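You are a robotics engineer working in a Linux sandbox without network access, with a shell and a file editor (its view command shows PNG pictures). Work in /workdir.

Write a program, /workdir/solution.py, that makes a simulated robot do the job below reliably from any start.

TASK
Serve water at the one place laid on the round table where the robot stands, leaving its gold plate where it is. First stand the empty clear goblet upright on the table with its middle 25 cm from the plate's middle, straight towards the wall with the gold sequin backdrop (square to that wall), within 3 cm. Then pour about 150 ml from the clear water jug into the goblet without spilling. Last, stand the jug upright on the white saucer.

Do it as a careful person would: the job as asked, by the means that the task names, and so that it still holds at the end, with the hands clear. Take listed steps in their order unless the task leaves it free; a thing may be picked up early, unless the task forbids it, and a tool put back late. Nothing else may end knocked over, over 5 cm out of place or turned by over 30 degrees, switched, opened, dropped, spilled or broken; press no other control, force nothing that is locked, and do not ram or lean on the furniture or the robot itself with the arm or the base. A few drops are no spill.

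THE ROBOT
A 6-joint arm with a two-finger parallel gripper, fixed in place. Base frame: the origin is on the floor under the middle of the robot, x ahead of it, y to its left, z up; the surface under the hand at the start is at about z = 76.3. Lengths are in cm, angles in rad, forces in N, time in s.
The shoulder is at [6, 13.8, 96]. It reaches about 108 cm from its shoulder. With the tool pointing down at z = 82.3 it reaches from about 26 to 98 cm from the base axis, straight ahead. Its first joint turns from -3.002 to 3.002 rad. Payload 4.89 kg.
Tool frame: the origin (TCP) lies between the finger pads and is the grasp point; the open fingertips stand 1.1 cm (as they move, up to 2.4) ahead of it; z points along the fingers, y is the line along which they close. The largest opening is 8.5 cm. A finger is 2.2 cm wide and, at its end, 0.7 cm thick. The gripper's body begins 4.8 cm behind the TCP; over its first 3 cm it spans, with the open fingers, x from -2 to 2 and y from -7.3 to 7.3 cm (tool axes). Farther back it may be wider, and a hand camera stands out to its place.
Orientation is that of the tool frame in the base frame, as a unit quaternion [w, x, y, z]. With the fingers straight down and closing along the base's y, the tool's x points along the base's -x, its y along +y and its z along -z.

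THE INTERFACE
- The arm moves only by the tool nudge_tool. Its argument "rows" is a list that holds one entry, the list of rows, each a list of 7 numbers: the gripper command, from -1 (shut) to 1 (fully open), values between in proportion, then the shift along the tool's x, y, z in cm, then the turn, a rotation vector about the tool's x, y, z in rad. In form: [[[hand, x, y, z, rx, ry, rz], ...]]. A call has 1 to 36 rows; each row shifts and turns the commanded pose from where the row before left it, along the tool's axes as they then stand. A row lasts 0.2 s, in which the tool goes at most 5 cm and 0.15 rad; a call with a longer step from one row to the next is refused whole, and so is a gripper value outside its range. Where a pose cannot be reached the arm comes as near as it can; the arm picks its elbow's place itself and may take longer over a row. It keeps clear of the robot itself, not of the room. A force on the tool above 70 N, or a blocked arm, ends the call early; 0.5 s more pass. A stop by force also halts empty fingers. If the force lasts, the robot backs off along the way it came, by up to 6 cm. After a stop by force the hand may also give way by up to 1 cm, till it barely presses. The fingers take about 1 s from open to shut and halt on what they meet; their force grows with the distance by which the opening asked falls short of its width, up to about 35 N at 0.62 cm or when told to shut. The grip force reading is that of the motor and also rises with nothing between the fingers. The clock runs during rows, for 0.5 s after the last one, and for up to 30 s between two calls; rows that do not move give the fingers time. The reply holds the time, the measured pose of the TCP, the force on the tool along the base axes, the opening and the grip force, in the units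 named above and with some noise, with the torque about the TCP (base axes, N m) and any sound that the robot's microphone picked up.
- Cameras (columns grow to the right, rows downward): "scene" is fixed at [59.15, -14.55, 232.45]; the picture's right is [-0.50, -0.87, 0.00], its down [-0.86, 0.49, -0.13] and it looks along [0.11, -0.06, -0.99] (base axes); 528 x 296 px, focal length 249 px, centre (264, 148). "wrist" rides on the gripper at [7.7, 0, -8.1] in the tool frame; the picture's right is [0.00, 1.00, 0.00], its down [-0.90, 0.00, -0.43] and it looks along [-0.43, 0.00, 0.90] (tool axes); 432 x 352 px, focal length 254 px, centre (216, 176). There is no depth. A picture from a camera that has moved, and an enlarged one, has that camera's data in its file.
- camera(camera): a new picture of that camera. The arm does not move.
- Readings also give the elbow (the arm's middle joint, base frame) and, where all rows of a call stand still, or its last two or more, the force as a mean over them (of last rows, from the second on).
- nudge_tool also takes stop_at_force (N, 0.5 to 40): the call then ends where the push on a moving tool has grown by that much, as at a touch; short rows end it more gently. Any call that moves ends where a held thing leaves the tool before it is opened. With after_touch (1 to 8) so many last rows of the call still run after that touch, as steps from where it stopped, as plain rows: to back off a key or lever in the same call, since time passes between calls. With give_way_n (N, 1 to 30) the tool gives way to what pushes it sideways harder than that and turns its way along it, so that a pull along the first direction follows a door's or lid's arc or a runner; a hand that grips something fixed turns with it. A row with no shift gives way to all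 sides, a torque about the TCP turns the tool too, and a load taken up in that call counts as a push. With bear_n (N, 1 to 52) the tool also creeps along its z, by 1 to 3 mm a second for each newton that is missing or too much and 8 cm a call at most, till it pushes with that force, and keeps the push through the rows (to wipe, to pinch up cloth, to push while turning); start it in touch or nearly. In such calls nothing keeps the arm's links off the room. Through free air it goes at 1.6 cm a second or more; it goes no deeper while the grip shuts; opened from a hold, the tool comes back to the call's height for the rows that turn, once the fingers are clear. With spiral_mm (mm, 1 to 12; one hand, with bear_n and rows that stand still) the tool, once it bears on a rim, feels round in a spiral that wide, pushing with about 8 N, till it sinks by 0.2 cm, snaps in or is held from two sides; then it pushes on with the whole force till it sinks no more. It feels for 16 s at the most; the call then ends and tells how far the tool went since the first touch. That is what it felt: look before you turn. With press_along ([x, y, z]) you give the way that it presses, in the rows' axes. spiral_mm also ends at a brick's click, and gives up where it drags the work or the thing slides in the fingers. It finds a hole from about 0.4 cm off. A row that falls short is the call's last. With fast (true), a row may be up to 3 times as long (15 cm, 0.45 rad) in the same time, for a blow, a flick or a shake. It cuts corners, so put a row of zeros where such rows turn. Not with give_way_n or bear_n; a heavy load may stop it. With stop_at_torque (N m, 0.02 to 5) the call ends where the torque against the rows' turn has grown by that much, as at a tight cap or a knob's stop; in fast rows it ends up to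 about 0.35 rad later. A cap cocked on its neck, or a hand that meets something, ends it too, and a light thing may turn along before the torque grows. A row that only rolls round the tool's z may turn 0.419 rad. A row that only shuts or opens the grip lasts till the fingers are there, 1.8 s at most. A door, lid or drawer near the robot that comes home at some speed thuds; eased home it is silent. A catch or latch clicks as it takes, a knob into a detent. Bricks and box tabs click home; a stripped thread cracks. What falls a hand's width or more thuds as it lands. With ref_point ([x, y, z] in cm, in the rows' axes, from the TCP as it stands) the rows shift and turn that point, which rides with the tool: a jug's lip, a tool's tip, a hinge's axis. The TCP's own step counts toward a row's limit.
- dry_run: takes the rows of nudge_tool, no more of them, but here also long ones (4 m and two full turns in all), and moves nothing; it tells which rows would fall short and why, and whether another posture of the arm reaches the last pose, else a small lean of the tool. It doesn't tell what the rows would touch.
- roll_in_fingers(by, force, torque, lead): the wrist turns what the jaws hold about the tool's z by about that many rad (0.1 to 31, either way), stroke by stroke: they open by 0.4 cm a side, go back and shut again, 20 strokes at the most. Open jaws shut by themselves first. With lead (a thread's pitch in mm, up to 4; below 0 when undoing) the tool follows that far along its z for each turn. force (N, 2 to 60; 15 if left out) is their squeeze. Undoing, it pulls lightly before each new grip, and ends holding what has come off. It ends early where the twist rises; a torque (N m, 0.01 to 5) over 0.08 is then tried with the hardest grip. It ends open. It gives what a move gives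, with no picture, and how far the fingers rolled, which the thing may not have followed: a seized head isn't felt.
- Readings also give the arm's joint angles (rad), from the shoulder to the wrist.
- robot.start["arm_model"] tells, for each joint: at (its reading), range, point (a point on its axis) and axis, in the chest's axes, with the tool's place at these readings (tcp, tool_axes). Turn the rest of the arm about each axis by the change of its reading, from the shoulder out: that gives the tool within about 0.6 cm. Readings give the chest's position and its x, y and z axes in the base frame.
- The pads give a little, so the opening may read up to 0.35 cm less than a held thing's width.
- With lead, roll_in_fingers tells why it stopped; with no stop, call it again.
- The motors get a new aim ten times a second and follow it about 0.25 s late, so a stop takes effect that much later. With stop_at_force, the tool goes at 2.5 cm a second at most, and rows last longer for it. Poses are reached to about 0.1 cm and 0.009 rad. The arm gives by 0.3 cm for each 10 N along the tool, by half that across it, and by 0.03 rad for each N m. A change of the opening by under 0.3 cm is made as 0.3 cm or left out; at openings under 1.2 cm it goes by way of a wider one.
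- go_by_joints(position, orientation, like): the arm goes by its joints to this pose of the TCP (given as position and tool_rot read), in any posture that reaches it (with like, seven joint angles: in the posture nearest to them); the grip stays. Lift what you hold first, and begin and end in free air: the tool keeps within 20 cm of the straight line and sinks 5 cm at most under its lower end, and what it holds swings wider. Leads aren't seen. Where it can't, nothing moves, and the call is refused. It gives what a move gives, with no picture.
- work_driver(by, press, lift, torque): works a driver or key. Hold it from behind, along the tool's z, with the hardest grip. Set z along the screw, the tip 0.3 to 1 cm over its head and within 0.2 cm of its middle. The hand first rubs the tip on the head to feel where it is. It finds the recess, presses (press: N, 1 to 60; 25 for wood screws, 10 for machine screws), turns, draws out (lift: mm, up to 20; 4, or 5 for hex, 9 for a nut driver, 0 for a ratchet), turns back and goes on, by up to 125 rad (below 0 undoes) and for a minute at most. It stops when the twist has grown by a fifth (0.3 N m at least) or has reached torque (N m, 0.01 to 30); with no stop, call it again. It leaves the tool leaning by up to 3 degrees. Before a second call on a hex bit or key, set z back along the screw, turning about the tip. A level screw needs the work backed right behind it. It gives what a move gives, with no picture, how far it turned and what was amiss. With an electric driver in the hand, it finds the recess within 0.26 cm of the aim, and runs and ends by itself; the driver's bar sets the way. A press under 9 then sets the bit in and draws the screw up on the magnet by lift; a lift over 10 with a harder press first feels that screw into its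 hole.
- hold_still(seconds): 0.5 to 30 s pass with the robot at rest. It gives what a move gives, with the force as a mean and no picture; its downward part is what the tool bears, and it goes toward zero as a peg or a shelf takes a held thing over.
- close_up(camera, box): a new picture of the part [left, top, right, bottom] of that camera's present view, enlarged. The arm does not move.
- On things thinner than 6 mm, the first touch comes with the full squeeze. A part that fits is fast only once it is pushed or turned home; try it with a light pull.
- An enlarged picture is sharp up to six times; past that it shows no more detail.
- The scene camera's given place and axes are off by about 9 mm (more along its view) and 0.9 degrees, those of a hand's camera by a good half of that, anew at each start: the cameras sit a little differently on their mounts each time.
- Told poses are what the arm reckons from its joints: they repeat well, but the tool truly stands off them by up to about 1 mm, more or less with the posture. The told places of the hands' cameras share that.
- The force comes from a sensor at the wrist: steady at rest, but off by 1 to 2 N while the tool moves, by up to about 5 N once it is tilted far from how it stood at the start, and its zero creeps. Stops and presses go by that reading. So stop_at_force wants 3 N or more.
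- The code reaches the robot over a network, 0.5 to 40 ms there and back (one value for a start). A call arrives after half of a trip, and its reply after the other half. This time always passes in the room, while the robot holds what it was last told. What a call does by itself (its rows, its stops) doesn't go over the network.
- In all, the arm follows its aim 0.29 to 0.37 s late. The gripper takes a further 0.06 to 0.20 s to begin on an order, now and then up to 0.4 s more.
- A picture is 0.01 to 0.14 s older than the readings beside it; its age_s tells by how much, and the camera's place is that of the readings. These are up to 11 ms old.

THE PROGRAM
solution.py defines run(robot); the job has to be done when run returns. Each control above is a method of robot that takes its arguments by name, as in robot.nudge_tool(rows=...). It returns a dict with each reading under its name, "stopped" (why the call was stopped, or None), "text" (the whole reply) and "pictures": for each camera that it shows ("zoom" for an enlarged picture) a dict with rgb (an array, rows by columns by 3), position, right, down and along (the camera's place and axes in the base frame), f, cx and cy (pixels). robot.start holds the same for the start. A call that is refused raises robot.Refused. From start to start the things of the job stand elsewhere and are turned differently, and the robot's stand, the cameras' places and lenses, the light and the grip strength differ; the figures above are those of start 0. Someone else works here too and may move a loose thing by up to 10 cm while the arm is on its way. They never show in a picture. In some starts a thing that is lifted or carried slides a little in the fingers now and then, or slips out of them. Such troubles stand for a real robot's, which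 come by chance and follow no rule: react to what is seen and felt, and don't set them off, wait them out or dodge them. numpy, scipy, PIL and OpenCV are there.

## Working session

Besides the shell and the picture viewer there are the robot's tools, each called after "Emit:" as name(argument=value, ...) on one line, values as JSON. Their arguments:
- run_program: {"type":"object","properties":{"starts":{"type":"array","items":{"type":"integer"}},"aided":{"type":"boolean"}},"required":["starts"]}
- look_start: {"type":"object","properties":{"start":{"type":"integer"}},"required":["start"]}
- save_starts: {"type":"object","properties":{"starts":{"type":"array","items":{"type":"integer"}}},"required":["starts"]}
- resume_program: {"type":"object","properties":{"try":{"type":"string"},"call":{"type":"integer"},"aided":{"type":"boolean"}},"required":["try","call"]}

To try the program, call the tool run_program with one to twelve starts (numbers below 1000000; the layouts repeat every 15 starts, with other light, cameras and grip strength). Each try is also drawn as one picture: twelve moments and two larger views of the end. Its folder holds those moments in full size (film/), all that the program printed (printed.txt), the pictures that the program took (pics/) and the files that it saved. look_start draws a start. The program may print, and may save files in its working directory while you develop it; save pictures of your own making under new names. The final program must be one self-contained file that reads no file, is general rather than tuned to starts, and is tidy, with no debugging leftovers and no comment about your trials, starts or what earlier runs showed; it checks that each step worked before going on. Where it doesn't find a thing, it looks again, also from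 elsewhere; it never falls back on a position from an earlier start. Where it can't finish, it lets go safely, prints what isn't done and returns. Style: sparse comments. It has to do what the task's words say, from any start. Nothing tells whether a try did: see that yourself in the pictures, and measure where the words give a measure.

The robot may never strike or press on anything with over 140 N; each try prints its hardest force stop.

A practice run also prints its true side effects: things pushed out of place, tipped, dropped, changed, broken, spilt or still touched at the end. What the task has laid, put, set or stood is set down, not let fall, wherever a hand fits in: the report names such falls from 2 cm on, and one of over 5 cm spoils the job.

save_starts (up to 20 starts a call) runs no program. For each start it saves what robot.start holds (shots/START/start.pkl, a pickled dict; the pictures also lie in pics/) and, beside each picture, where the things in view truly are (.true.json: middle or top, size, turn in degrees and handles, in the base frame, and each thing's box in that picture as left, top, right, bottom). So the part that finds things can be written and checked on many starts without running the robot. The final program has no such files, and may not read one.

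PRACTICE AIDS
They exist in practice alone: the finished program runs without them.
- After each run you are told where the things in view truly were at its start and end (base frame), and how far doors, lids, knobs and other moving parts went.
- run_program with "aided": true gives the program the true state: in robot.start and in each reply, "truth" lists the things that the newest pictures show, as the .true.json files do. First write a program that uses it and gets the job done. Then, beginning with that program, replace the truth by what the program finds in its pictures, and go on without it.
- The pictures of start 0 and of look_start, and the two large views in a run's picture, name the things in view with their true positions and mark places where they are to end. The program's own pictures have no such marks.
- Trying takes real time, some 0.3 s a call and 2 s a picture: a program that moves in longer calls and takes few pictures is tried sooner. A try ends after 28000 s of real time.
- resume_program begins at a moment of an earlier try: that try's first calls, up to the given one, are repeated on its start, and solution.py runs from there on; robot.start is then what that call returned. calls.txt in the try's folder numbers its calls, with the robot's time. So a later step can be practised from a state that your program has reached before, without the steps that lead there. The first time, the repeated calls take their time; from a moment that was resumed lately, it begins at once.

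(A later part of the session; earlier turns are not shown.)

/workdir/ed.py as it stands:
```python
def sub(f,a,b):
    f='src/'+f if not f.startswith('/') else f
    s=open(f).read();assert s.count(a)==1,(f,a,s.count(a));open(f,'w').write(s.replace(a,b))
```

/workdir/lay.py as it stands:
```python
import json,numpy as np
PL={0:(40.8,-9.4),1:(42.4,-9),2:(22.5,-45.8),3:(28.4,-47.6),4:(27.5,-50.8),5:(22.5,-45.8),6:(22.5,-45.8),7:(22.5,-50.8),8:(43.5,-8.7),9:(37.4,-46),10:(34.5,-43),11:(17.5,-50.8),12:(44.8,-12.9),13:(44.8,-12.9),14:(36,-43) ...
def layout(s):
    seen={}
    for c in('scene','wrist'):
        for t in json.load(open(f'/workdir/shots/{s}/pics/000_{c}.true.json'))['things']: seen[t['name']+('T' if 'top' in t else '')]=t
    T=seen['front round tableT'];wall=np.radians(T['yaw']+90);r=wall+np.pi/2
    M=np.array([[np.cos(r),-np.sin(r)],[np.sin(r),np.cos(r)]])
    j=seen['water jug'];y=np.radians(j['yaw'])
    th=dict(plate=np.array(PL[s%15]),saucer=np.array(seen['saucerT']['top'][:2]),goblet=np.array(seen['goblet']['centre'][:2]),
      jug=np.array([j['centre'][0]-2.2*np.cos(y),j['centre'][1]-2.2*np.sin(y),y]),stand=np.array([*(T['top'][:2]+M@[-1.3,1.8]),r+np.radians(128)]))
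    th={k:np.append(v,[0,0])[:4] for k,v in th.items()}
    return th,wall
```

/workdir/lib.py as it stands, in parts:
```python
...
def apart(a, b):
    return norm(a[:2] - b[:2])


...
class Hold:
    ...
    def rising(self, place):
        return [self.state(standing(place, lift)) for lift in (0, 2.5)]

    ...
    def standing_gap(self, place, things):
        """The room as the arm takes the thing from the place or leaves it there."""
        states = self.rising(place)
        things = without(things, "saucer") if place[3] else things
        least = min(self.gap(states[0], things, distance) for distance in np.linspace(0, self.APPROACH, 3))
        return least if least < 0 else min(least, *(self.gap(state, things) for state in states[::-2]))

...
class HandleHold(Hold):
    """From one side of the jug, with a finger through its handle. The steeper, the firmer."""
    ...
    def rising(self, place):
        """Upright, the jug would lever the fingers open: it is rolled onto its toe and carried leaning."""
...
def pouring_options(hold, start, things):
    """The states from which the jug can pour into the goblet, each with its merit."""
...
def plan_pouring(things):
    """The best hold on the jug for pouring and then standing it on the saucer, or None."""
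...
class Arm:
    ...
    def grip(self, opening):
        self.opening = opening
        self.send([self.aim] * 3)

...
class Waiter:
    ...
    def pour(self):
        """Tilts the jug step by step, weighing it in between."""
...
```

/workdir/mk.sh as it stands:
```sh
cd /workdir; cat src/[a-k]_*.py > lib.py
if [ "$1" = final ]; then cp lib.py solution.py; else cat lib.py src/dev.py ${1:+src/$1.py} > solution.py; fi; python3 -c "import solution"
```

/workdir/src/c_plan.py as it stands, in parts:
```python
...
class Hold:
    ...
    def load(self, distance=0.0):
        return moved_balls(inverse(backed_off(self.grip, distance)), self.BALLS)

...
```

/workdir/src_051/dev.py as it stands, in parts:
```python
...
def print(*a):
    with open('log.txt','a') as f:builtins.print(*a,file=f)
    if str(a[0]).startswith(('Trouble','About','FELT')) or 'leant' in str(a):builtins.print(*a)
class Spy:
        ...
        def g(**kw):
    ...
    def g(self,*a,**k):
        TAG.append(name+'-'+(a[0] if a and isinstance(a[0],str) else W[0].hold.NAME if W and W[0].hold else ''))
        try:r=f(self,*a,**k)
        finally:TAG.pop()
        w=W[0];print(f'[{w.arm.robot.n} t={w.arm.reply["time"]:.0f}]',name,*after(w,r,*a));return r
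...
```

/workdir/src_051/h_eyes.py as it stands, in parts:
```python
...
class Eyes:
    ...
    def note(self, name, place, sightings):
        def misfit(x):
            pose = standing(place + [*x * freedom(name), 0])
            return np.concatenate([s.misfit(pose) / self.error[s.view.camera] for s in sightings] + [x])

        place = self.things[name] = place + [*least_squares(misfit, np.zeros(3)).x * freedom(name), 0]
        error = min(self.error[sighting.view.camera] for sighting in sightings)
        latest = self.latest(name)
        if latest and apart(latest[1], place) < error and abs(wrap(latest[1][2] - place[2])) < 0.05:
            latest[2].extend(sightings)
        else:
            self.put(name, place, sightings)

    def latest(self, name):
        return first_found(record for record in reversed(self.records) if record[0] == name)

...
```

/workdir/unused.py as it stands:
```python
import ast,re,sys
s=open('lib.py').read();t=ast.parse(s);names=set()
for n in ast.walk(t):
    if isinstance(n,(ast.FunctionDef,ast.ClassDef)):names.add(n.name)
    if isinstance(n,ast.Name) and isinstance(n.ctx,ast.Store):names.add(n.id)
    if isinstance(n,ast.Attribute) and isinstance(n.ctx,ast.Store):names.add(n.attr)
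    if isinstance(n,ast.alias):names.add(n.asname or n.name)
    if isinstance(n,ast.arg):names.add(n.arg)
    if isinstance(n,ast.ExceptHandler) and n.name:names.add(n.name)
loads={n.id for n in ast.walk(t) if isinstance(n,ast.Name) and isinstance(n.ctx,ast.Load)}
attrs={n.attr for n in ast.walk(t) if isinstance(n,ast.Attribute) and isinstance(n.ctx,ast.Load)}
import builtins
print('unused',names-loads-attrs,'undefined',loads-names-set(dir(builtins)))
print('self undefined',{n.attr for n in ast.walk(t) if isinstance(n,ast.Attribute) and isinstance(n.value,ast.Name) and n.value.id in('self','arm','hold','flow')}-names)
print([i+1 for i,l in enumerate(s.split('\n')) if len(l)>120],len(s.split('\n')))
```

```bash
cd /workdir; grep -v -E "follow|swing" runs/052_start8/log.txt | sed -n '/pour served/,$p' | cut -c1-175; grep -n "MOVED\|SLID jug" runs/052_*/log.txt | cut -c1-120; python3 s12.py 052
```

```text
[266 t=314] pour served 151 max tilt 75.4
!!SLID jug [-0.36  0.01 -0.16] call 267 w 1.68 tilt 43
[271 t=328] watch_load jug w 1.68 F [2.37, -0.41, -13.19] slide [-0.37 -0.07 -0.16] [-2.7  2. ] tilt 41.0 roll -4.5 ERR [0.09 0.58 0.17] tilt 41 42 yaw -4
[273 t=328] seen_in_place saucer True True [0.02 0.16 0.  ]
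[273 t=328] clear_view saucer scene True
[275 t=328] seen_in_place saucer True True [0.02 0.16 0.  ]
!!SLID jug [-0.25 -0.03 -0.33] call 276 w 1.65 tilt 41
[279 t=334] watch_load jug w 1.65 F [3.02, -0.34, -13.46] slide [-0.44  0.01 -0.58] [-8.1  2. ] tilt 40.5 roll -5.8 ERR [0.04 0.64 0.48] tilt 41 42 yaw -4
[281 t=334] seen_in_place saucer False False [0.02 0.16 0.  ]
   extra@ 283 {'out of reach, approached as far as the arm can': 'row 5 (row 5: joint 6 at its end (1 is at the shoulder); short by 0.3 cm and 0.035 rad)'}
   stop@ 285 stopped in row 5: the force on the tool changed by as much as was asked; the commanded pose now lies on the row's line, as far along as the tool got [4.3, -0.2, -
[287 t=351] let_go
[291 t=355] inspect jug [67.36 22.27 -1.14  1.2 ] err [0.05 0.66 0.82]
[296 t=369] inspect plate [43.46 -8.51  0.    0.  ] err [43.46 -8.51  0.    0.  ]
[300 t=374] inspect goblet [ 61.52 -25.91   0.     0.  ] err [0.02 0.09 0.  ]
   volume 112
   volume 96
   volume 114
[310 t=396] water_in_goblet 113.0
Trouble: there is too little water in the goblet
[310 t=396] free_hand
[316 t=410] inspect plate [43.48 -8.52  0.    0.  ] err [43.48 -8.52  0.    0.  ]
[320 t=414] inspect goblet [ 61.54 -25.9    0.     0.  ] err [0.04 0.1  0.  ]
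[320 t=414] inspect saucer [67.52 21.71  0.    0.  ] err [ 0.32 -0.29  0.  ]
[325 t=429] inspect jug [67.41 22.31 -1.15  1.2 ] err [ 0.1   0.7  -0.03]
[331 t=443] seen_in_place jug True True [ 0.1   0.7  -0.03]
[335 t=446] seen_in_place jug True True [ 0.1   0.7  -0.03]
[338 t=449] seen_in_place jug True True [ 0.1   0.7  -0.03]
[344 t=462] watch_load jug w 1.43 F [2.55, 0.2, -13.79] slide [-0.02  0.04 -0.06] [-0.9  1.4] tilt 41.3 roll -1.3 ERR [ 0.07  0.29 -0.55] tilt 41 42 yaw -2
[344 t=462] take jug (1, 3) 0.8 1 1.43
[348 t=469] watch_load jug w 1.43 F [2.03, 0.49, -13.91] slide [-0.04  0.03  0.03] [-0.3  0.9] tilt 42.0 roll -0.6 ERR [ 0.19  0.2  -0.51] tilt 42 43 yaw -1
[350 t=469] seen_in_place goblet True True [0.04 0.08 0.  ]
!!SLID jug [ 0.9  -0.13 -0.3 ] call 351 w 1.4 tilt 47
[355 t=481] watch_load jug w 1.4 F [1.66, 0.58, -14.1] slide [0.02 0.06 0.03] [4.6 1.4] tilt 46.6 roll -4.8 ERR [ 0.22  0.25 -0.21] tilt 47 47 yaw -7
[355 t=481] clear_view goblet scene True
[357 t=481] seen_in_place goblet True True [0.04 0.08 0.  ]
[361 t=486] watch_load jug w 1.4 F [1.81, 0.21, -14.34] slide [-0.    0.08  0.27] [5.4 1.4] tilt 45.6 roll -0.8 ERR [ 0.35  0.13 -0.37] tilt 46 46 yaw -2
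[363 t=486] seen_in_place goblet True True [0.04 0.08 0.  ]
[413 t=537] watch_load jug w 1.4 F [1.28, 0.89, -14.68] slide [0.03 0.11 0.27] [4.5 1.3] tilt 53.3 roll -0.4 ERR [ 0.24  0.16 -0.36] tilt 53 54 yaw -2
[456 t=582] watch_load jug w 1.4 F [1.15, 1.24, -14.69] slide [0.06 0.11 0.17] [3.2 1.2] tilt 61.4 roll -0.6 ERR [ 0.23  0.18 -0.39] tilt 61 62 yaw -2
[499 t=626] watch_load jug w 1.4 F [1.94, 0.42, -14.78] slide [0.08 0.12 0.11] [1.9 1.4] tilt 69.3 roll -0.2 ERR [ 0.12  0.1  -0.38] tilt 69 70 yaw -1
[550 t=683] watch_load jug w 1.4 F [1.79, 0.26, -14.02] slide [0.02 0.12 0.34] [5.9 1.4] tilt 45.9 roll 0.7 ERR [ 0.33  0.15 -0.35] tilt 46 47 yaw 0
[550 t=683] pour served 153 max tilt 77.0
[555 t=696] watch_load jug w 1.4 F [1.39, 0.2, -14.05] slide [0.05 0.13 0.26] [6.2 1.1] tilt 40.1 roll -1.2 ERR [ 0.29  0.23 -0.29] tilt 40 41 yaw -1
Trouble: the saucer has been moved
[561 t=700] watch_load jug w 1.4 F [1.4, 0.27, -14.03] slide [0.07 0.12 0.25] [6.1 1.1] tilt 40.1 roll -1.2 ERR [ 0.27  0.23 -0.3 ] tilt 40 41 yaw -1
[565 t=706] watch_load jug w 1.4 F [0.59, 0.71, -13.85] slide [0.11 0.14 0.05] [5.4 1.5] tilt 40.8 roll -0.4 ERR [ 0.25  0.2  -0.28] tilt 41 41 yaw -2
!!SLID jug [ 0.14 -0.09  0.52] call 566 w 1.48 tilt 3
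   stop@ 569 stopped in row 4: the force on the tool changed by as much as was asked; the commanded pose now lies on the row's line, as far along as the tool got [1.7, 0.1, -1
[571 t=722] let_go
[571 t=722] free_hand
[576 t=731] inspect jug [65.86  5.3  -2.44  0.  ] err [ 0.2   0.16 -0.85]
[580 t=736] inspect saucer [67.53 21.74  0.    0.  ] err [ 0.33 -0.36  0.  ]
[584 t=742] seen_in_place jug True True [ 0.21  0.16 -0.87]
[588 t=745] seen_in_place jug True True [ 0.21  0.16 -0.87]
[591 t=749] seen_in_place jug True True [ 0.21  0.16 -0.87]
[597 t=762] watch_load jug w 1.43 F [0.41, 0.5, -14.15] slide [-0.02 -0.01 -0.08] [0.4 1.1] tilt 41.6 roll 0.3 ERR [ 0.22  0.29 -0.01] tilt 42 42 yaw -1
[597 t=762] take jug (1, 0) 0.8 1 1.43
[597 t=762] clear_view saucer scene True
Trouble: the saucer has been moved
[603 t=766] watch_load jug w 1.43 F [0.42, 0.49, -14.19] slide [-0.04 -0.01 -0.09] [0.2 1.1] tilt 41.6 roll 0.3 ERR [ 0.22  0.29 -0.02] tilt 42 42 yaw -1
[607 t=770] watch_load jug w 1.43 F [0.08, 0.61, -13.7] slide [-0.04 -0.01 -0.07] [0.2 1.2] tilt 40.7 roll 0.3 ERR [ 0.27  0.16 -0.1 ] tilt 41 41 yaw -1
!!SLID jug [-0.37  0.03 -0.27] call 608 w 1.43 tilt 3
   stop@ 611 stopped in row 3: the force on the tool changed by as much as was asked; the commanded pose now lies on the row's line, as far along as the tool got [1.6, 0.7, -9
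[613 t=785] let_go
[613 t=785] free_hand
[617 t=789] inspect jug [66.19  6.53 -2.51  0.  ] err [ 0.25  0.18 -1.75]
[621 t=794] inspect saucer [67.25 22.23  0.    0.  ] err [0.05 0.13 0.  ]
[625 t=800] seen_in_place jug True True [ 0.25  0.18 -1.74]
[629 t=803] seen_in_place jug True True [ 0.25  0.18 -1.74]
[632 t=806] seen_in_place jug True True [ 0.25  0.18 -1.74]
!!SLID jug [-0.34  0.12  0.12] call 635 w 1.4 tilt 43
[638 t=820] watch_load jug w 1.4 F [0.09, 1.07, -13.99] slide [ 0.04 -0.02 -0.05] [1.6 1.9] tilt 42.8 roll 0.1 ERR [0.24 0.33 0.01] tilt 43 43 yaw -2
[638 t=820] take jug (1, 0) 0.8 1 1.4
[642 t=825] watch_load jug w 1.4 F [0.93, 0.19, -14.14] slide [ 0.13 -0.03  0.06] [2.6 1.8] tilt 42.9 roll -0.0 ERR [0.23 0.31 0.01] tilt 43 43 yaw -2
[642 t=825] clear_view saucer scene True
[644 t=825] seen_in_place saucer True True [0.05 0.13 0.  ]
[648 t=831] watch_load jug w 1.4 F [1.27, 0.24, -14.16] slide [ 0.14 -0.03  0.1 ] [2.6 1.8] tilt 41.3 roll -0.4 ERR [0.21 0.25 0.02] tilt 41 42 yaw -1
[650 t=831] seen_in_place saucer False False [0.05 0.13 0.  ]
   stop@ 654 stopped in row 5: the force on the tool changed by as much as was asked; the commanded pose now lies on the row's line, as far along as the tool got [2.8, 1.7, -7
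[656 t=847] let_go
[660 t=851] inspect jug [67.54 22.63 -2.13  1.2 ] err [0.45 0.48 0.78]
[664 t=857] inspect plate [43.49 -8.51  0.    0.  ] err [43.49 -8.51  0.    0.  ]
[668 t=863] inspect goblet [ 61.54 -25.93   0.     0.  ] err [0.04 0.07 0.  ]
   volume 160
   volume 164
[675 t=882] water_in_goblet 162.0
[675 t=882] free_hand
About 162 ml served.
runs/052_start10/log.txt:23:!!SLID jug [-0.52  0.11 -0.06] call 66 w 1.43 tilt 42
runs/052_start10/log.txt:71:!!SLID jug [-0.4   0.01 -0.03] call 264 w 1.56 tilt 4
runs/052_start12/log.txt:25:!!SLID jug [ 0.73 -0.08 -0.3 ] call 70 w 1.51 tilt 41
runs/052_start12/log.txt:29:!!SLID jug [0.38 0.14 0.27] call 74 w 1.48 tilt 43
runs/052_start12/log.txt:69:!!SLID jug [0.21 0.03 0.46] call 284 w 1.51 tilt 41
runs/052_start14/log.txt:22:!!SLID jug [-0.33  0.21  0.24] call 66 w 1.49 tilt 43
runs/052_start14/log.txt:75:!!SLID jug [-0.41  0.12 -0.06] call 295 w 1.61 tilt 5
runs/052_start2011/log.txt:25:!!SLID jug [-0.64 -0.09 -0.22] call 74 w 1.44 tilt 42
runs/052_start21/log.txt:23:!!SLID jug [0.26 0.1  0.21] call 70 w 1.44 tilt 42
runs/052_start3/log.txt:24:!!SLID jug [ 0.73 -0.1  -0.33] call 70 w 1.49 tilt 42
runs/052_start3/log.txt:71:!!SLID jug [ 0.34 -0.12  0.32] call 272 w 1.55 tilt 4
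runs/052_start42/log.txt:24:!!SLID jug [ 0.86 -0.06 -0.18] call 70 w 1.44 tilt 41
runs/052_start42/log.txt:66:!!SLID jug [ 0.17 -0.02  0.35] call 273 w 1.53 tilt 41
runs/052_start8/log.txt:25:!!SLID jug [-0.81  0.16 -0.16] call 70 w 1.48 tilt 43
runs/052_start8/log.txt:66:!!SLID jug [-0.36  0.01 -0.16] call 267 w 1.68 tilt 43
runs/052_start8/log.txt:72:!!SLID jug [-0.25 -0.03 -0.33] call 276 w 1.65 tilt 41
runs/052_start8/log.txt:104:!!SLID jug [ 0.9  -0.13 -0.3 ] call 351 w 1.4 tilt 47
runs/052_start8/log.txt:147:!!SLID jug [ 0.14 -0.09  0.52] call 566 w 1.48 tilt 3
runs/052_start8/log.txt:165:!!SLID jug [-0.37  0.03 -0.27] call 608 w 1.43 tilt 3
runs/052_start8/log.txt:175:!!SLID jug [-0.34  0.12  0.12] call 635 w 1.4 tilt 43
runs/052_start9/log.txt:22:!!SLID jug [-0.35  0.05  0.21] call 66 w 1.49 tilt 43
runs/052_start9/log.txt:77:!!SLID jug [-0.42  0.18 -0.01] call 304 w 1.63 tilt 4
052_0     (1, 0) 0.6    w 1.43 1.56 row 5 tilt 1 [1.1 0. ] base off [0.4 0. ]
052_12    (1, 3) 0.8    w 1.51 1.51 row 4 tilt 1 [0.1 1. ] base off [0.1 0. ]
052_2011  (-1, 0) 0.9   w 1.44 1.47 row 4 tilt 1 [0.1 1. ] base off [0.1 0.1]
052_21    (-1, 3) 0.6   w 1.44 1.44 row 5 tilt 2 [1.7 1. ] base off [ 0.4 -0. ]
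052_42    (1, 3) 0.8    w 1.53 1.53 row 5 tilt 2 [ 1.8 -1.1] base off [ 0.4 -0.3]
052_8     (1, 0) 0.8    w 1.4 1.4 row 5 tilt 2 [ 2.  -0.4] base off [ 0.5 -0.2]
```

View /workdir/runs/052_start8/film.png

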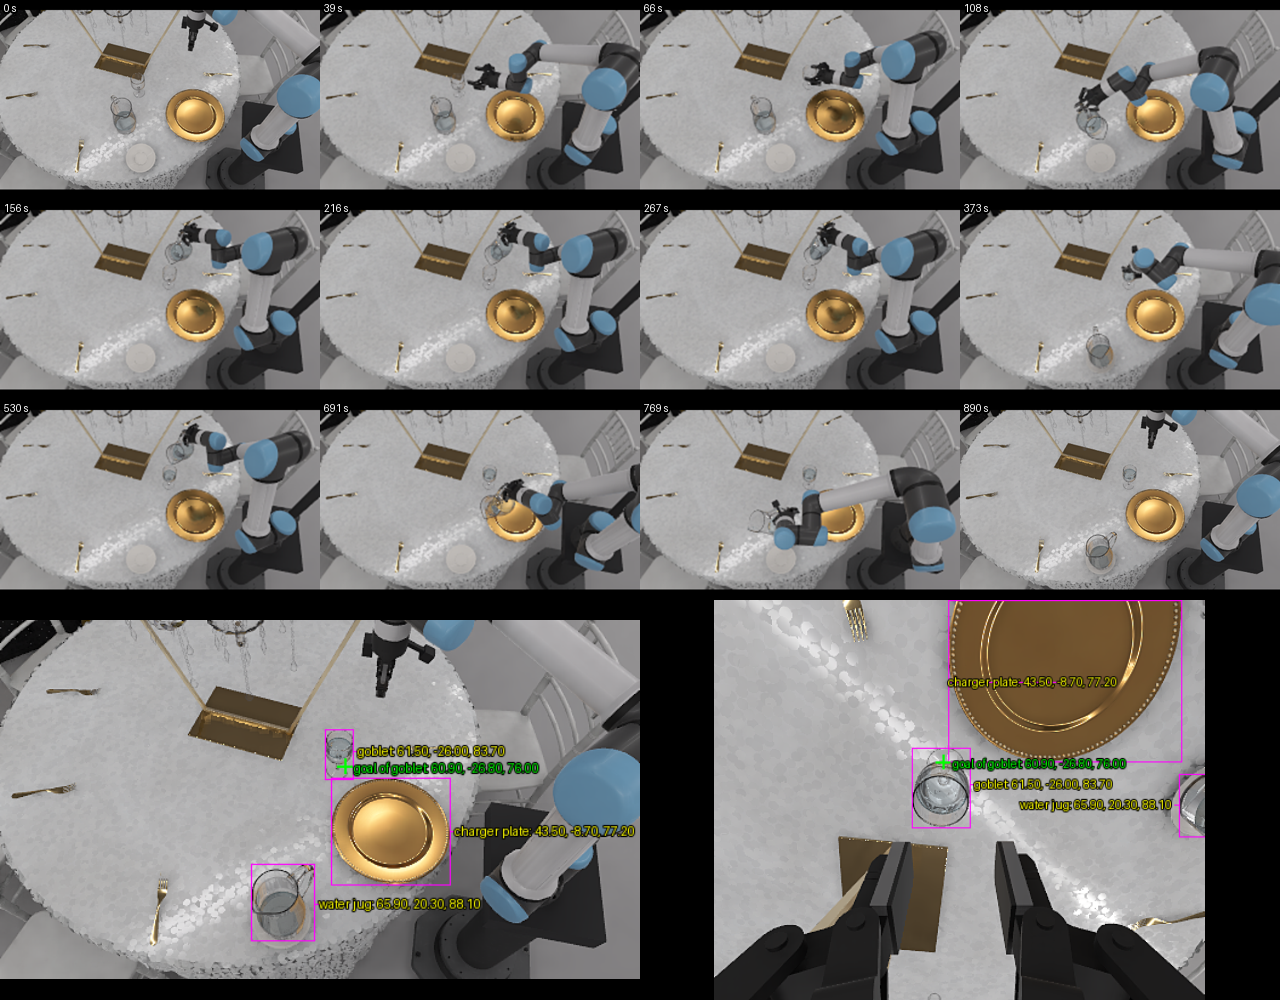

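```bash
cd /workdir && python3 - <<'E'
from ed import sub
sub('h_eyes.py','apart(latest[1], place) < error and','apart(latest[1], place) < error / 2 and')
import numpy as np
np.set_printoptions(precision=2,suppress=True,linewidth=200)
P=np.load('runs/052_start8/pour.npy')
for r in P:
    if 258<r[1]<312:print(int(r[0]),r[1],np.degrees(r[3]).round(1),r[4:7],r[10],r[-2:].round())
E
grep -h "survey" runs/05[12]_*/log.txt | cut -c1-150 | head -24
```

```text
1 258.4 68.5 [  1.56   0.45 -16.31] 1.48 [0. 0.]
1 259.4 68.5 [  1.61   0.43 -16.29] 1.48 [0. 0.]
1 260.4 68.5 [  1.59   0.43 -16.28] 1.48 [0. 0.]
0 261.6 70.3 [  1.8   1.  -16.5] 1.48 [0. 2.]
1 262.7 70.3 [  1.88   0.89 -16.67] 1.48 [1. 1.]
1 263.7 70.3 [  2.05   0.8  -16.58] 1.48 [1. 1.]
1 264.7 70.3 [  2.07   0.68 -16.38] 1.48 [4. 2.]
1 265.8 70.3 [  2.1    0.7  -16.39] 1.48 [2. 1.]
1 266.8 70.3 [  2.11   0.69 -16.39] 1.48 [1. 0.]
1 267.8 70.3 [  2.04   0.91 -16.5 ] 1.48 [1. 0.]
1 268.8 70.3 [  1.99   1.1  -16.55] 1.48 [1. 0.]
0 272.2 72.0 [  2.5   0.5 -16.4] 1.43 [1. 4.]
1 273.2 72.0 [  2.39   0.62 -16.01] 1.43 [2. 4.]
1 274.3 72.0 [  2.47   0.54 -15.89] 1.43 [11.  9.]
1 275.3 72.0 [  2.32   0.64 -15.97] 1.43 [9. 5.]
1 276.3 72.0 [  1.73   0.87 -16.23] 1.43 [10.  4.]
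1 277.4 72.0 [  1.76   0.78 -15.86] 1.43 [21.  5.]
1 278.4 72.0 [  1.97   0.93 -15.88] 1.43 [22.  4.]
1 279.4 72.0 [  2.04   0.87 -15.85] 1.43 [26.  3.]
1 280.4 72.0 [  2.     0.91 -15.55] 1.43 [36.  3.]
0 281.7 73.7 [  2.4   1.2 -16. ] 1.43 [37. 38.]
1 282.7 73.7 [  1.89   1.11 -15.95] 1.43 [41. 26.]
1 283.7 73.7 [  1.82   0.96 -15.84] 1.43 [57. 23.]
1 284.8 73.7 [  1.6    1.12 -15.46] 1.43 [72. 19.]
1 285.8 73.7 [  1.63   1.05 -15.38] 1.43 [94. 18.]
1 286.8 73.7 [  1.75   0.92 -15.64] 1.43 [95. 13.]
1 287.8 73.7 [  1.82   0.81 -15.7 ] 1.43 [95.  9.]
1 288.9 73.7 [  1.64   0.85 -15.65] 1.43 [98.  7.]
1 289.9 73.7 [  1.61   0.69 -15.31] 1.43 [102.   5.]
0 291.1 75.4 [  2.5   0.5 -16.1] 1.43 [104.  48.]
1 292.1 75.4 [  2.15   0.84 -15.83] 1.43 [114.  36.]
1 293.2 75.4 [  1.79   0.74 -15.67] 1.43 [125.  26.]
1 294.2 75.4 [  1.83   0.91 -15.48] 1.43 [135.  20.]
1 295.2 75.4 [  2.17   1.06 -15.69] 1.43 [140.  15.]
1 296.3 75.4 [  1.98   1.11 -15.17] 1.43 [146.  11.]
1 297.3 75.4 [  1.56   0.83 -15.23] 1.43 [148.   9.]
0 298.7 68.6 [  1.8   1.  -15.1] 1.43 [151.   0.]
0 304.3 61.0 [  1.5   1.2 -14.5] 1.43 [151.   0.]
0 308.4 53.4 [  1.5   0.9 -14.4] 1.43 [151.   0.]
[12 t=18] survey -44.1 [42.5  -9.19  0.    0.  ] [ 0.17 -0.21  0.  ] [ 0.03 -0.26  0.  ] [ 0.03 -0.44 -1.33]
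[12 t=19] survey -88.9 [ 17.85 -50.65   0.     0.  ] [0.36 0.23 0.  ] [0.52 0.09 0.  ] [ 0.53  0.05 -0.19]
[12 t=18] survey -44.5 [ 44.82 -13.04   0.     0.  ] [ 0.25 -0.08  0.  ] [ 0.17 -0.16  0.  ] [ 0.15 -0.    0.28]
[12 t=19] survey -89.1 [ 27.59 -50.96   0.     0.  ] [ 55.94 -40.08   0.     0.  ] [ 0.13 -0.21  0.  ] [ 0.02 -0.22 -0.56]
[12 t=19] survey -89.0 [ 22.67 -45.69   0.     0.  ] [ 60.29 -34.03   0.     0.  ] [ 0.19 -0.    0.  ] [ 0.44 -0.01 -1.1 ]
[12 t=19] survey -89.8 [ 22.55 -45.77   0.     0.  ] [ 0.09 -0.03  0.  ] [ 0.01 -0.07  0.  ] [ 0.18 -0.24  0.34]
[12 t=19] survey -89.5 [ 22.65 -45.57   0.     0.  ] [0.1 0.2 0. ] [0.12 0.18 0.  ] [-0.06  0.14 -0.17]
[12 t=19] survey -89.6 [ 27.09 -50.92   0.     0.  ] [ 55.57 -40.22   0.     0.  ] [-0.49 -0.38  0.  ] [-0.37 -0.55 -1.7 ]
[12 t=19] survey -89.6 [ 27.69 -50.82   0.     0.  ] [ 55.98 -39.81   0.     0.  ] [0.34 0.02 0.  ] [ 0.18  0.14 -0.49]
[12 t=19] survey -89.1 [ 22.71 -45.39   0.     0.  ] [0.13 0.48 0.  ] [0.36 0.43 0.  ] [0.33 0.35 1.95]
[12 t=19] survey -89.9 [ 22.43 -45.84   0.     0.  ] [ 0.06 -0.21  0.  ] [-0.1  -0.24  0.  ] [-0.11 -0.35 -1.34]
[12 t=20] survey -89.9 [ 22.5  -50.85   0.     0.  ] [ 72.23 -46.03   0.     0.  ] [ 0.07 -0.06  0.  ] [-0.12  0.01 -0.88]
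[12 t=18] survey -44.0 [40.83 -9.75  0.    0.  ] [ 0.08 -0.31  0.  ] [-0.   -0.33  0.  ] [ 0.01 -0.21  0.16]
[12 t=19] survey -89.8 [ 34.65 -43.11   0.     0.  ] [ 0.22 -0.17  0.  ] [ 0.17 -0.26  0.  ] [ 0.25 -0.07 -1.14]
[12 t=18] survey -44.4 [ 44.87 -12.97   0.     0.  ] [ 0.27 -0.03  0.  ] [ 0.22 -0.06  0.  ] [ 0.15  0.05 -0.01]
[12 t=19] survey -88.9 [ 34.34 -42.16   0.     0.  ] [ 0.07 -0.08  0.  ] [-0.01 -0.05  0.  ] [ 0.01  0.08 -0.31]
[12 t=19] survey -44.4 [42.3  -9.13  0.    0.  ] [-0.04 -0.07  0.  ] [-0.   -0.06  0.  ] [-0.15 -0.19 -0.93]
[12 t=19] survey -89.9 [ 22.65 -45.58   0.     0.  ] [0.09 0.18 0.  ] [0.12 0.17 0.  ] [-0.05  0.12 -0.17]
[12 t=19] survey -89.3 [ 28.49 -47.66   0.     0.  ] [ 64.12 -40.75   0.     0.  ] [ 0.16 -0.13  0.  ] [ 0.36 -0.07 -0.  ]
[12 t=19] survey -43.9 [ 44.54 -13.36   0.     0.  ] [ 0.04 -0.53  0.  ] [-0.22 -0.61  0.  ] [ 0.01 -0.58 -0.18]
[12 t=18] survey -44.1 [43.56 -8.42  0.    0.  ] [67.53 21.9   0.    0.  ] [0.13 0.4  0.  ] [-0.03  0.44  0.62]
[12 t=19] survey -89.0 [ 37.32 -46.1    0.     0.  ] [ 66.57 -42.57   0.     0.  ] [-0.08 -0.22  0.  ] [-0.02 -0.07 -0.51]
```

```bash
cd /workdir && sh mk.sh final && python3 unused.py && cp -r src src_053 && cp solution.py solution_053.bak && grep -n -E "open\(|pickle|truth|np\.save|imwrite|print\(" solution.py; awk 'length>120' solution.py; md5sum solution.py
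```

```text
unused {'run', '_'} undefined set()
self undefined set()
[] 1566
1548:            print(f"Trouble: {trouble}")
1561:        print(f"About {self.served:.0f} ml served.", *(f"Not done: {step}." for step in steps if not steps[step]))
083d66634d90d7857dff8030cfb28082  solution.py
```

Emit:
run_program(starts=[102,103,104,105,106,107,108,109,110,111,112,113])

```text
start 102: the program ran to its end; ended at 401 s after 310 calls; force stops 0; side effects: none; picture: runs/053_start102/film.png
truly, at the start (base frame, cm): goblet middle [77.8, -17.0, 83.7], turned -135.0 degrees; front round table top [95.5, -38.9, 76.3], turned -135.0 degrees; water jug middle [80.2, 17.8, 86.8], turned -33.0 degrees; saucer top [55.6, 14.5, 76.9], turned 123.0 degrees; charger plate middle [44.8, -12.9, 77.2], turned -135.0 degrees
truly, at the end (base frame, cm): goblet middle [62.6, -30.5, 83.7], turned -136.0 degrees; front round table top [95.5, -38.9, 76.3], turned -135.0 degrees; water jug middle [54.1, 12.3, 88.1], turned -122.0 degrees; charger plate middle [44.8, -12.9, 77.2], turned -135.0 degrees
truly, parts that move: flat-topped stand chandelier turns from -35 (shut) to 35 (open) degrees: 0 at the start, 0 to 0 on the way, 0 at the end
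About 152 ml served.

start 103: the program ran to its end; ended at 403 s after 316 calls; force stops 0; side effects: none; picture: runs/053_start103/film.png
truly, at the start (base frame, cm): goblet middle [77.8, -17.0, 83.7], turned -135.0 degrees; front round table top [95.5, -38.9, 76.3], turned -135.0 degrees; water jug middle [81.6, 3.3, 86.8], turned -45.0 degrees; saucer top [62.7, 19.5, 76.9], turned -58.0 degrees
truly, at the end (base frame, cm): goblet middle [62.7, -30.3, 83.7], turned -134.0 degrees; front round table top [95.5, -38.9, 76.3], turned -135.0 degrees; water jug middle [60.9, 17.8, 88.1], turned -134.0 degrees
truly, parts that move: flat-topped stand chandelier turns from -35 (shut) to 35 (open) degrees: 0 at the start, 0 to 0 on the way, 0 at the end
About 156 ml served.

start 104: the program ran to its end; ended at 401 s after 326 calls; force stops 0; side effects: none; picture: runs/053_start104/film.png
truly, at the start (base frame, cm): goblet middle [48.0, -72.0, 83.7], turned 180.0 degrees; front round table top [45.0, -100.0, 76.3], turned 180.0 degrees; water jug middle [65.0, -60.4, 86.8], turned -90.0 degrees; saucer top [65.6, -36.9, 76.9], turned 91.0 degrees; charger plate middle [34.3, -42.2, 77.2], turned -180.0 degrees
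truly, at the end (base frame, cm): goblet middle [34.3, -67.3, 83.7], turned 180.0 degrees; front round table top [45.0, -100.0, 76.3], turned 180.0 degrees; water jug middle [64.7, -39.2, 88.1], turned -111.0 degrees; charger plate middle [34.3, -42.2, 77.2], turned -180.0 degrees
truly, parts that move: flat-topped stand chandelier turns from -35 (shut) to 35 (open) degrees: 0 at the start, 0 to 0 on the way, 0 at the end
About 158 ml served.

start 105: the program ran to its end; ended at 383 s after 293 calls; force stops 0; side effects: none; picture: runs/053_start105/film.png
truly, at the start (base frame, cm): goblet middle [74.3, -20.5, 83.7], turned -135.0 degrees; front round table top [91.9, -42.4, 76.3], turned -135.0 degrees; water jug middle [78.1, -0.3, 86.8], turned -45.0 degrees; saucer top [54.9, 13.9, 76.9], turned 41.0 degrees
truly, at the end (base frame, cm): goblet middle [58.8, -26.6, 83.7], turned -134.0 degrees; front round table top [91.9, -42.4, 76.3], turned -135.0 degrees; water jug middle [55.4, 11.3, 88.1], turned -79.0 degrees
truly, parts that move: flat-topped stand chandelier turns from -35 (shut) to 35 (open) degrees: 0 at the start, 0 to 0 on the way, 0 at the end
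About 145 ml served.

start 106: the program ran to its end; ended at 398 s after 324 calls; force stops 0; side effects: none; picture: runs/053_start106/film.png
truly, at the start (base frame, cm): goblet middle [77.8, -17.0, 83.7], turned -135.0 degrees; front round table top [95.5, -38.9, 76.3], turned -135.0 degrees; water jug middle [81.2, 15.3, 86.8], turned 38.0 degrees; saucer top [58.0, 12.7, 76.9], turned -135.0 degrees
truly, at the end (base frame, cm): goblet middle [60.1, -26.8, 83.7], turned -136.0 degrees; front round table top [95.5, -38.9, 76.3], turned -135.0 degrees; water jug middle [58.6, 15.0, 88.0], turned 76.0 degrees
truly, parts that move: flat-topped stand chandelier turns from -35 (shut) to 35 (open) degrees: 0 at the start, 0 to 0 on the way, 0 at the end
About 147 ml served.

start 107: the program ran to its end; ended at 585 s after 435 calls; force stops 0; side effects: none; picture: runs/053_start107/film.png
truly, at the start (base frame, cm): goblet middle [43.0, -72.0, 83.7], turned 180.0 degrees; front round table top [40.0, -100.0, 76.3], turned 180.0 degrees; water jug middle [51.4, -51.9, 86.8], turned 178.0 degrees; saucer top [60.1, -34.1, 76.9], turned -2.0 degrees
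truly, at the end (base frame, cm): goblet middle [22.5, -70.9, 83.7], turned 157.0 degrees; front round table top [40.0, -100.0, 76.3], turned 180.0 degrees; water jug middle [57.9, -32.8, 88.1], turned 154.0 degrees
truly, parts that move: flat-topped stand chandelier turns from -35 (shut) to 35 (open) degrees: 0 at the start, 0 to 0 on the way, 0 at the end
Trouble: there is no free way for the jug
Trouble: there is no free way for the jug
About 157 ml served.

start 108: the program ran to its end; ended at 412 s after 325 calls; force stops 0; side effects: none; picture: runs/053_start108/film.png
truly, at the start (base frame, cm): goblet middle [48.0, -77.0, 83.7], turned 180.0 degrees; front round table top [45.0, -105.0, 76.3], turned 180.0 degrees; water jug middle [63.9, -58.0, 86.8], turned -171.0 degrees; saucer top [64.0, -40.7, 76.9], turned -88.0 degrees; charger plate middle [28.4, -47.6, 77.2], turned 180.0 degrees
truly, at the end (base frame, cm): goblet middle [28.5, -72.6, 83.7], turned 180.0 degrees; front round table top [45.0, -105.0, 76.3], turned 180.0 degrees; water jug middle [61.7, -41.1, 88.1], turned -167.0 degrees; charger plate middle [28.4, -47.6, 77.2], turned 180.0 degrees
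truly, parts that move: flat-topped stand chandelier turns from -35 (shut) to 35 (open) degrees: 0 at the start, 0 to 0 on the way, 0 at the end
About 142 ml served.

start 109: the program ran to its end; ended at 406 s after 331 calls; force stops 0; side effects: none; picture: runs/053_start109/film.png
truly, at the start (base frame, cm): goblet middle [48.0, -77.0, 83.7], turned 180.0 degrees; front round table top [45.0, -105.0, 76.3], turned 180.0 degrees; water jug middle [76.1, -56.3, 86.8], turned 3.0 degrees; saucer top [55.8, -39.9, 76.9], turned 71.0 degrees
truly, at the end (base frame, cm): goblet middle [27.9, -75.8, 83.7], turned 180.0 degrees; front round table top [45.0, -105.0, 76.3], turned 180.0 degrees; water jug middle [58.0, -38.9, 88.1], turned 22.0 degrees
truly, parts that move: flat-topped stand chandelier turns from -35 (shut) to 35 (open) degrees: 0 at the start, 0 to 0 on the way, 0 at the end
About 157 ml served.

start 110: the program ran to its end; ended at 383 s after 298 calls; force stops 0; side effects: none; picture: runs/053_start110/film.png
truly, at the start (base frame, cm): goblet middle [43.0, -72.0, 83.7], turned 180.0 degrees; water jug middle [68.7, -49.4, 86.8], turned 104.0 degrees; saucer top [50.5, -34.1, 76.9], turned -95.0 degrees; charger plate middle [22.5, -45.8, 77.2], turned -180.0 degrees
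truly, at the end (base frame, cm): goblet middle [22.6, -71.0, 83.7], turned 170.0 degrees; water jug middle [52.7, -32.9, 88.1], turned 28.0 degrees; charger plate middle [22.5, -45.8, 77.2], turned -180.0 degrees
truly, parts that move: flat-topped stand chandelier turns from -35 (shut) to 35 (open) degrees: 0 at the start, 0 to 0 on the way, 0 at the end
About 158 ml served.

start 111: the program ran to its end; ended at 391 s after 315 calls; force stops 0; side effects: none; picture: runs/053_start111/film.png
truly, at the start (base frame, cm): goblet middle [43.0, -72.0, 83.7], turned 180.0 degrees; water jug middle [69.5, -47.6, 86.8], turned 7.0 degrees; saucer top [50.4, -31.5, 76.9], turned -94.0 degrees
truly, at the end (base frame, cm): goblet middle [22.7, -70.8, 83.7], turned 173.0 degrees; water jug middle [51.9, -29.2, 88.2], turned 57.0 degrees
About 172 ml served.

start 112: the program ran to its end; ended at 393 s after 323 calls; force stops 0; side effects: none; picture: runs/053_start112/film.png
truly, at the start (base frame, cm): goblet middle [43.0, -77.0, 83.7], turned 180.0 degrees; front round table top [40.0, -105.0, 76.3], turned 180.0 degrees; water jug middle [51.5, -52.7, 86.8], turned -24.0 degrees; saucer top [72.1, -46.0, 76.9], turned 86.0 degrees; charger plate middle [22.5, -50.8, 77.2], turned -180.0 degrees; fork middle [-4.8, -61.4, 77.1], turned -33.0 degrees
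truly, at the end (base frame, cm): goblet middle [22.7, -75.9, 83.7], turned 172.0 degrees; front round table top [40.0, -105.0, 76.3], turned 180.0 degrees; water jug middle [74.1, -45.0, 88.1], turned 26.0 degrees; saucer top [71.9, -46.1, 76.9], turned 86.0 degrees; charger plate middle [22.5, -50.8, 77.2], turned -180.0 degrees; fork middle [-4.8, -61.4, 77.1], turned -33.0 degrees
truly, parts that move: flat-topped stand chandelier turns from -35 (shut) to 35 (open) degrees: 0 at the start, 0 to 0 on the way, 0 at the end
About 151 ml served.

start 113: the program ran to its end; ended at 422 s after 325 calls; force stops 0; side effects: none; picture: runs/053_start113/film.png
truly, at the start (base frame, cm): goblet middle [77.8, -17.0, 83.7], turned -135.0 degrees; front round table top [95.5, -38.9, 76.3], turned -135.0 degrees; water jug middle [81.6, 3.3, 86.8], turned -45.0 degrees; saucer top [67.5, 21.6, 76.9], turned -128.0 degrees; charger plate middle [43.5, -8.7, 77.2], turned -135.0 degrees
truly, at the end (base frame, cm): goblet middle [61.5, -26.2, 83.7], turned -135.0 degrees; front round table top [95.5, -38.9, 76.3], turned -135.0 degrees; water jug middle [66.3, 19.4, 88.1], turned -121.0 degrees; charger plate middle [43.5, -8.7, 77.2], turned -135.0 degrees
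truly, parts that move: flat-topped stand chandelier turns from -35 (shut) to 35 (open) degrees: 0 at the start, 0 to 0 on the way, 0 at the end
About 150 ml served.
```

```bash
cd /workdir && cat chk.py; python3 chk.py 102:62.6,-30.5 103:62.7,-30.3 104:34.3,-67.3 105:58.8,-26.6 106:60.1,-26.8 107:22.5,-70.9 108:28.5,-72.6 109:27.9,-75.8 110:22.6,-71.0 111:22.7,-70.8 112:22.7,-75.9 113:61.5,-26.2
cat > f3.py <<'E'
import glob,re,pickle,sys
from lib import *
np.set_printoptions(precision=2,suppress=True,linewidth=250)
for d in sys.argv[1:]:
    f=sorted(glob.glob('runs/'+d+'/v*seen_in_place-jug.pkl'))[0];T=pickle.load(open(f,'rb'))['things'];print(d,T['stand'],T['goblet'])
    ch=plan_pouring(T)
    for way in product((1,-1),(.6,.7,.8,.9),(0,np.pi),(1,-1)):
        h=HandleHold(*way);room=h.standing_gap(T['jug'],T)
        if room<=.3:continue
        s=h.rising(T['jug'])[-1];o=pouring_options(h,s,T)
        if o:print('*' if np.allclose(h.grip[1],ch.grip[1]) and h.flip==ch.flip else ' ',np.array(way),'pick %.1f'%room,'tot %.1f'%(max(m for m,g in o)+min(room,3)+h.merit),' '.join('%.1f:%.1f'%(g[3]-s[3],m+.4*abs(g[3]-s[3])) for m,g in o))
E
python3 f3.py 051_start2 050_start17 047_start92 052_start10 052_start9
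```

```text
"""usage: chk.py start:x,y ...  -> goblet's distance from its goal"""
import sys,numpy as np
from lay import layout
for a in sys.argv[1:]:
    s,p=a.split(':');th,w=layout(int(s)%15);print(s,'%.1f'%np.linalg.norm(th['plate'][:2]+25*np.array([np.cos(w),np.sin(w)])-eval(p)),end=' | ')
102 0.1 | 103 0.4 | 104 1.8 | 105 0.6 | 106 0.1 | 107 0.1 | 108 0.1 | 109 0.4 | 110 0.2 | 111 0.2 | 112 0.2 | 113 0.4 | 051_start2 [ 38.33 -97.25   2.22   0.  ] [ 22.54 -70.96   0.     0.  ]
  [1.  0.6 0.  1. ] pick 5.9 tot 7.2 -1.2:0.6 -1.1:1.7
  [1.   0.6  3.14 1.  ] pick 5.9 tot 7.2 -1.2:0.6 -1.1:1.7
  [1.  0.7 0.  1. ] pick 5.9 tot 7.2 -1.0:1.1
  [1.   0.7  3.14 1.  ] pick 5.9 tot 7.3 -1.0:1.3
* [1.   0.8  3.14 1.  ] pick 5.9 tot 7.6 -0.9:0.9
  [1.   0.9  3.14 1.  ] pick 5.9 tot 5.2 -0.8:0.5
050_start17 [ 38.54 -97.5    2.21   0.  ] [ 22.66 -70.7    0.     0.  ]
  [1.  0.6 0.  1. ] pick 7.3 tot 7.0 -1.1:1.5
  [1.   0.6  3.14 1.  ] pick 6.2 tot 7.0 -1.1:1.5
  [1.  0.7 0.  1. ] pick 7.3 tot 7.2 -1.0:1.1
  [1.   0.7  3.14 1.  ] pick 7.3 tot 7.2 -1.0:1.1
* [1.   0.8  3.14 1.  ] pick 7.3 tot 7.4 -0.9:0.8
047_start92 [ 38.96 -98.13   2.19   0.  ] [ 22.12 -71.09   0.     0.  ]
  [1.  0.6 0.  1. ] pick 5.9 tot 6.4 -1.1:0.9
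  [1.   0.6  3.14 1.  ] pick 5.9 tot 6.4 -1.1:0.9
  [1.  0.7 0.  1. ] pick 5.9 tot 6.8 -1.0:0.7
  [1.   0.7  3.14 1.  ] pick 5.9 tot 6.8 -1.0:0.7 1.0:0.6
* [1.   0.8  3.14 1.  ] pick 5.8 tot 7.3 -0.9:0.7 1.0:0.6
  [1.   0.9  3.14 1.  ] pick 5.9 tot 5.4 0.9:0.8 1.0:0.6
052_start10 [ 38.71 -98.67   2.24   0.  ] [ 35.04 -68.81   0.     0.  ]
  [1.  0.6 0.  1. ] pick 0.6 tot 5.1 3.6:3.0 3.7:3.0 -1.4:2.0 -1.3:0.7
* [1.  0.7 0.  1. ] pick 0.5 tot 5.5 3.6:1.4 3.7:3.0 3.8:3.0 -1.4:2.0 -1.3:0.7
052_start9 [  43.37 -103.54    2.24    0.  ] [ 37.55 -71.44   0.     0.  ]
* [1.  0.6 0.  1. ] pick 1.2 tot 6.6 3.6:3.0 3.7:3.0 -1.4:3.0 -1.3:2.7 -1.2:1.3
  [1.   0.6  3.14 1.  ] pick 1.2 tot 6.3 -2.6:3.0 -2.5:3.0 -1.3:2.7 -1.2:1.3
```

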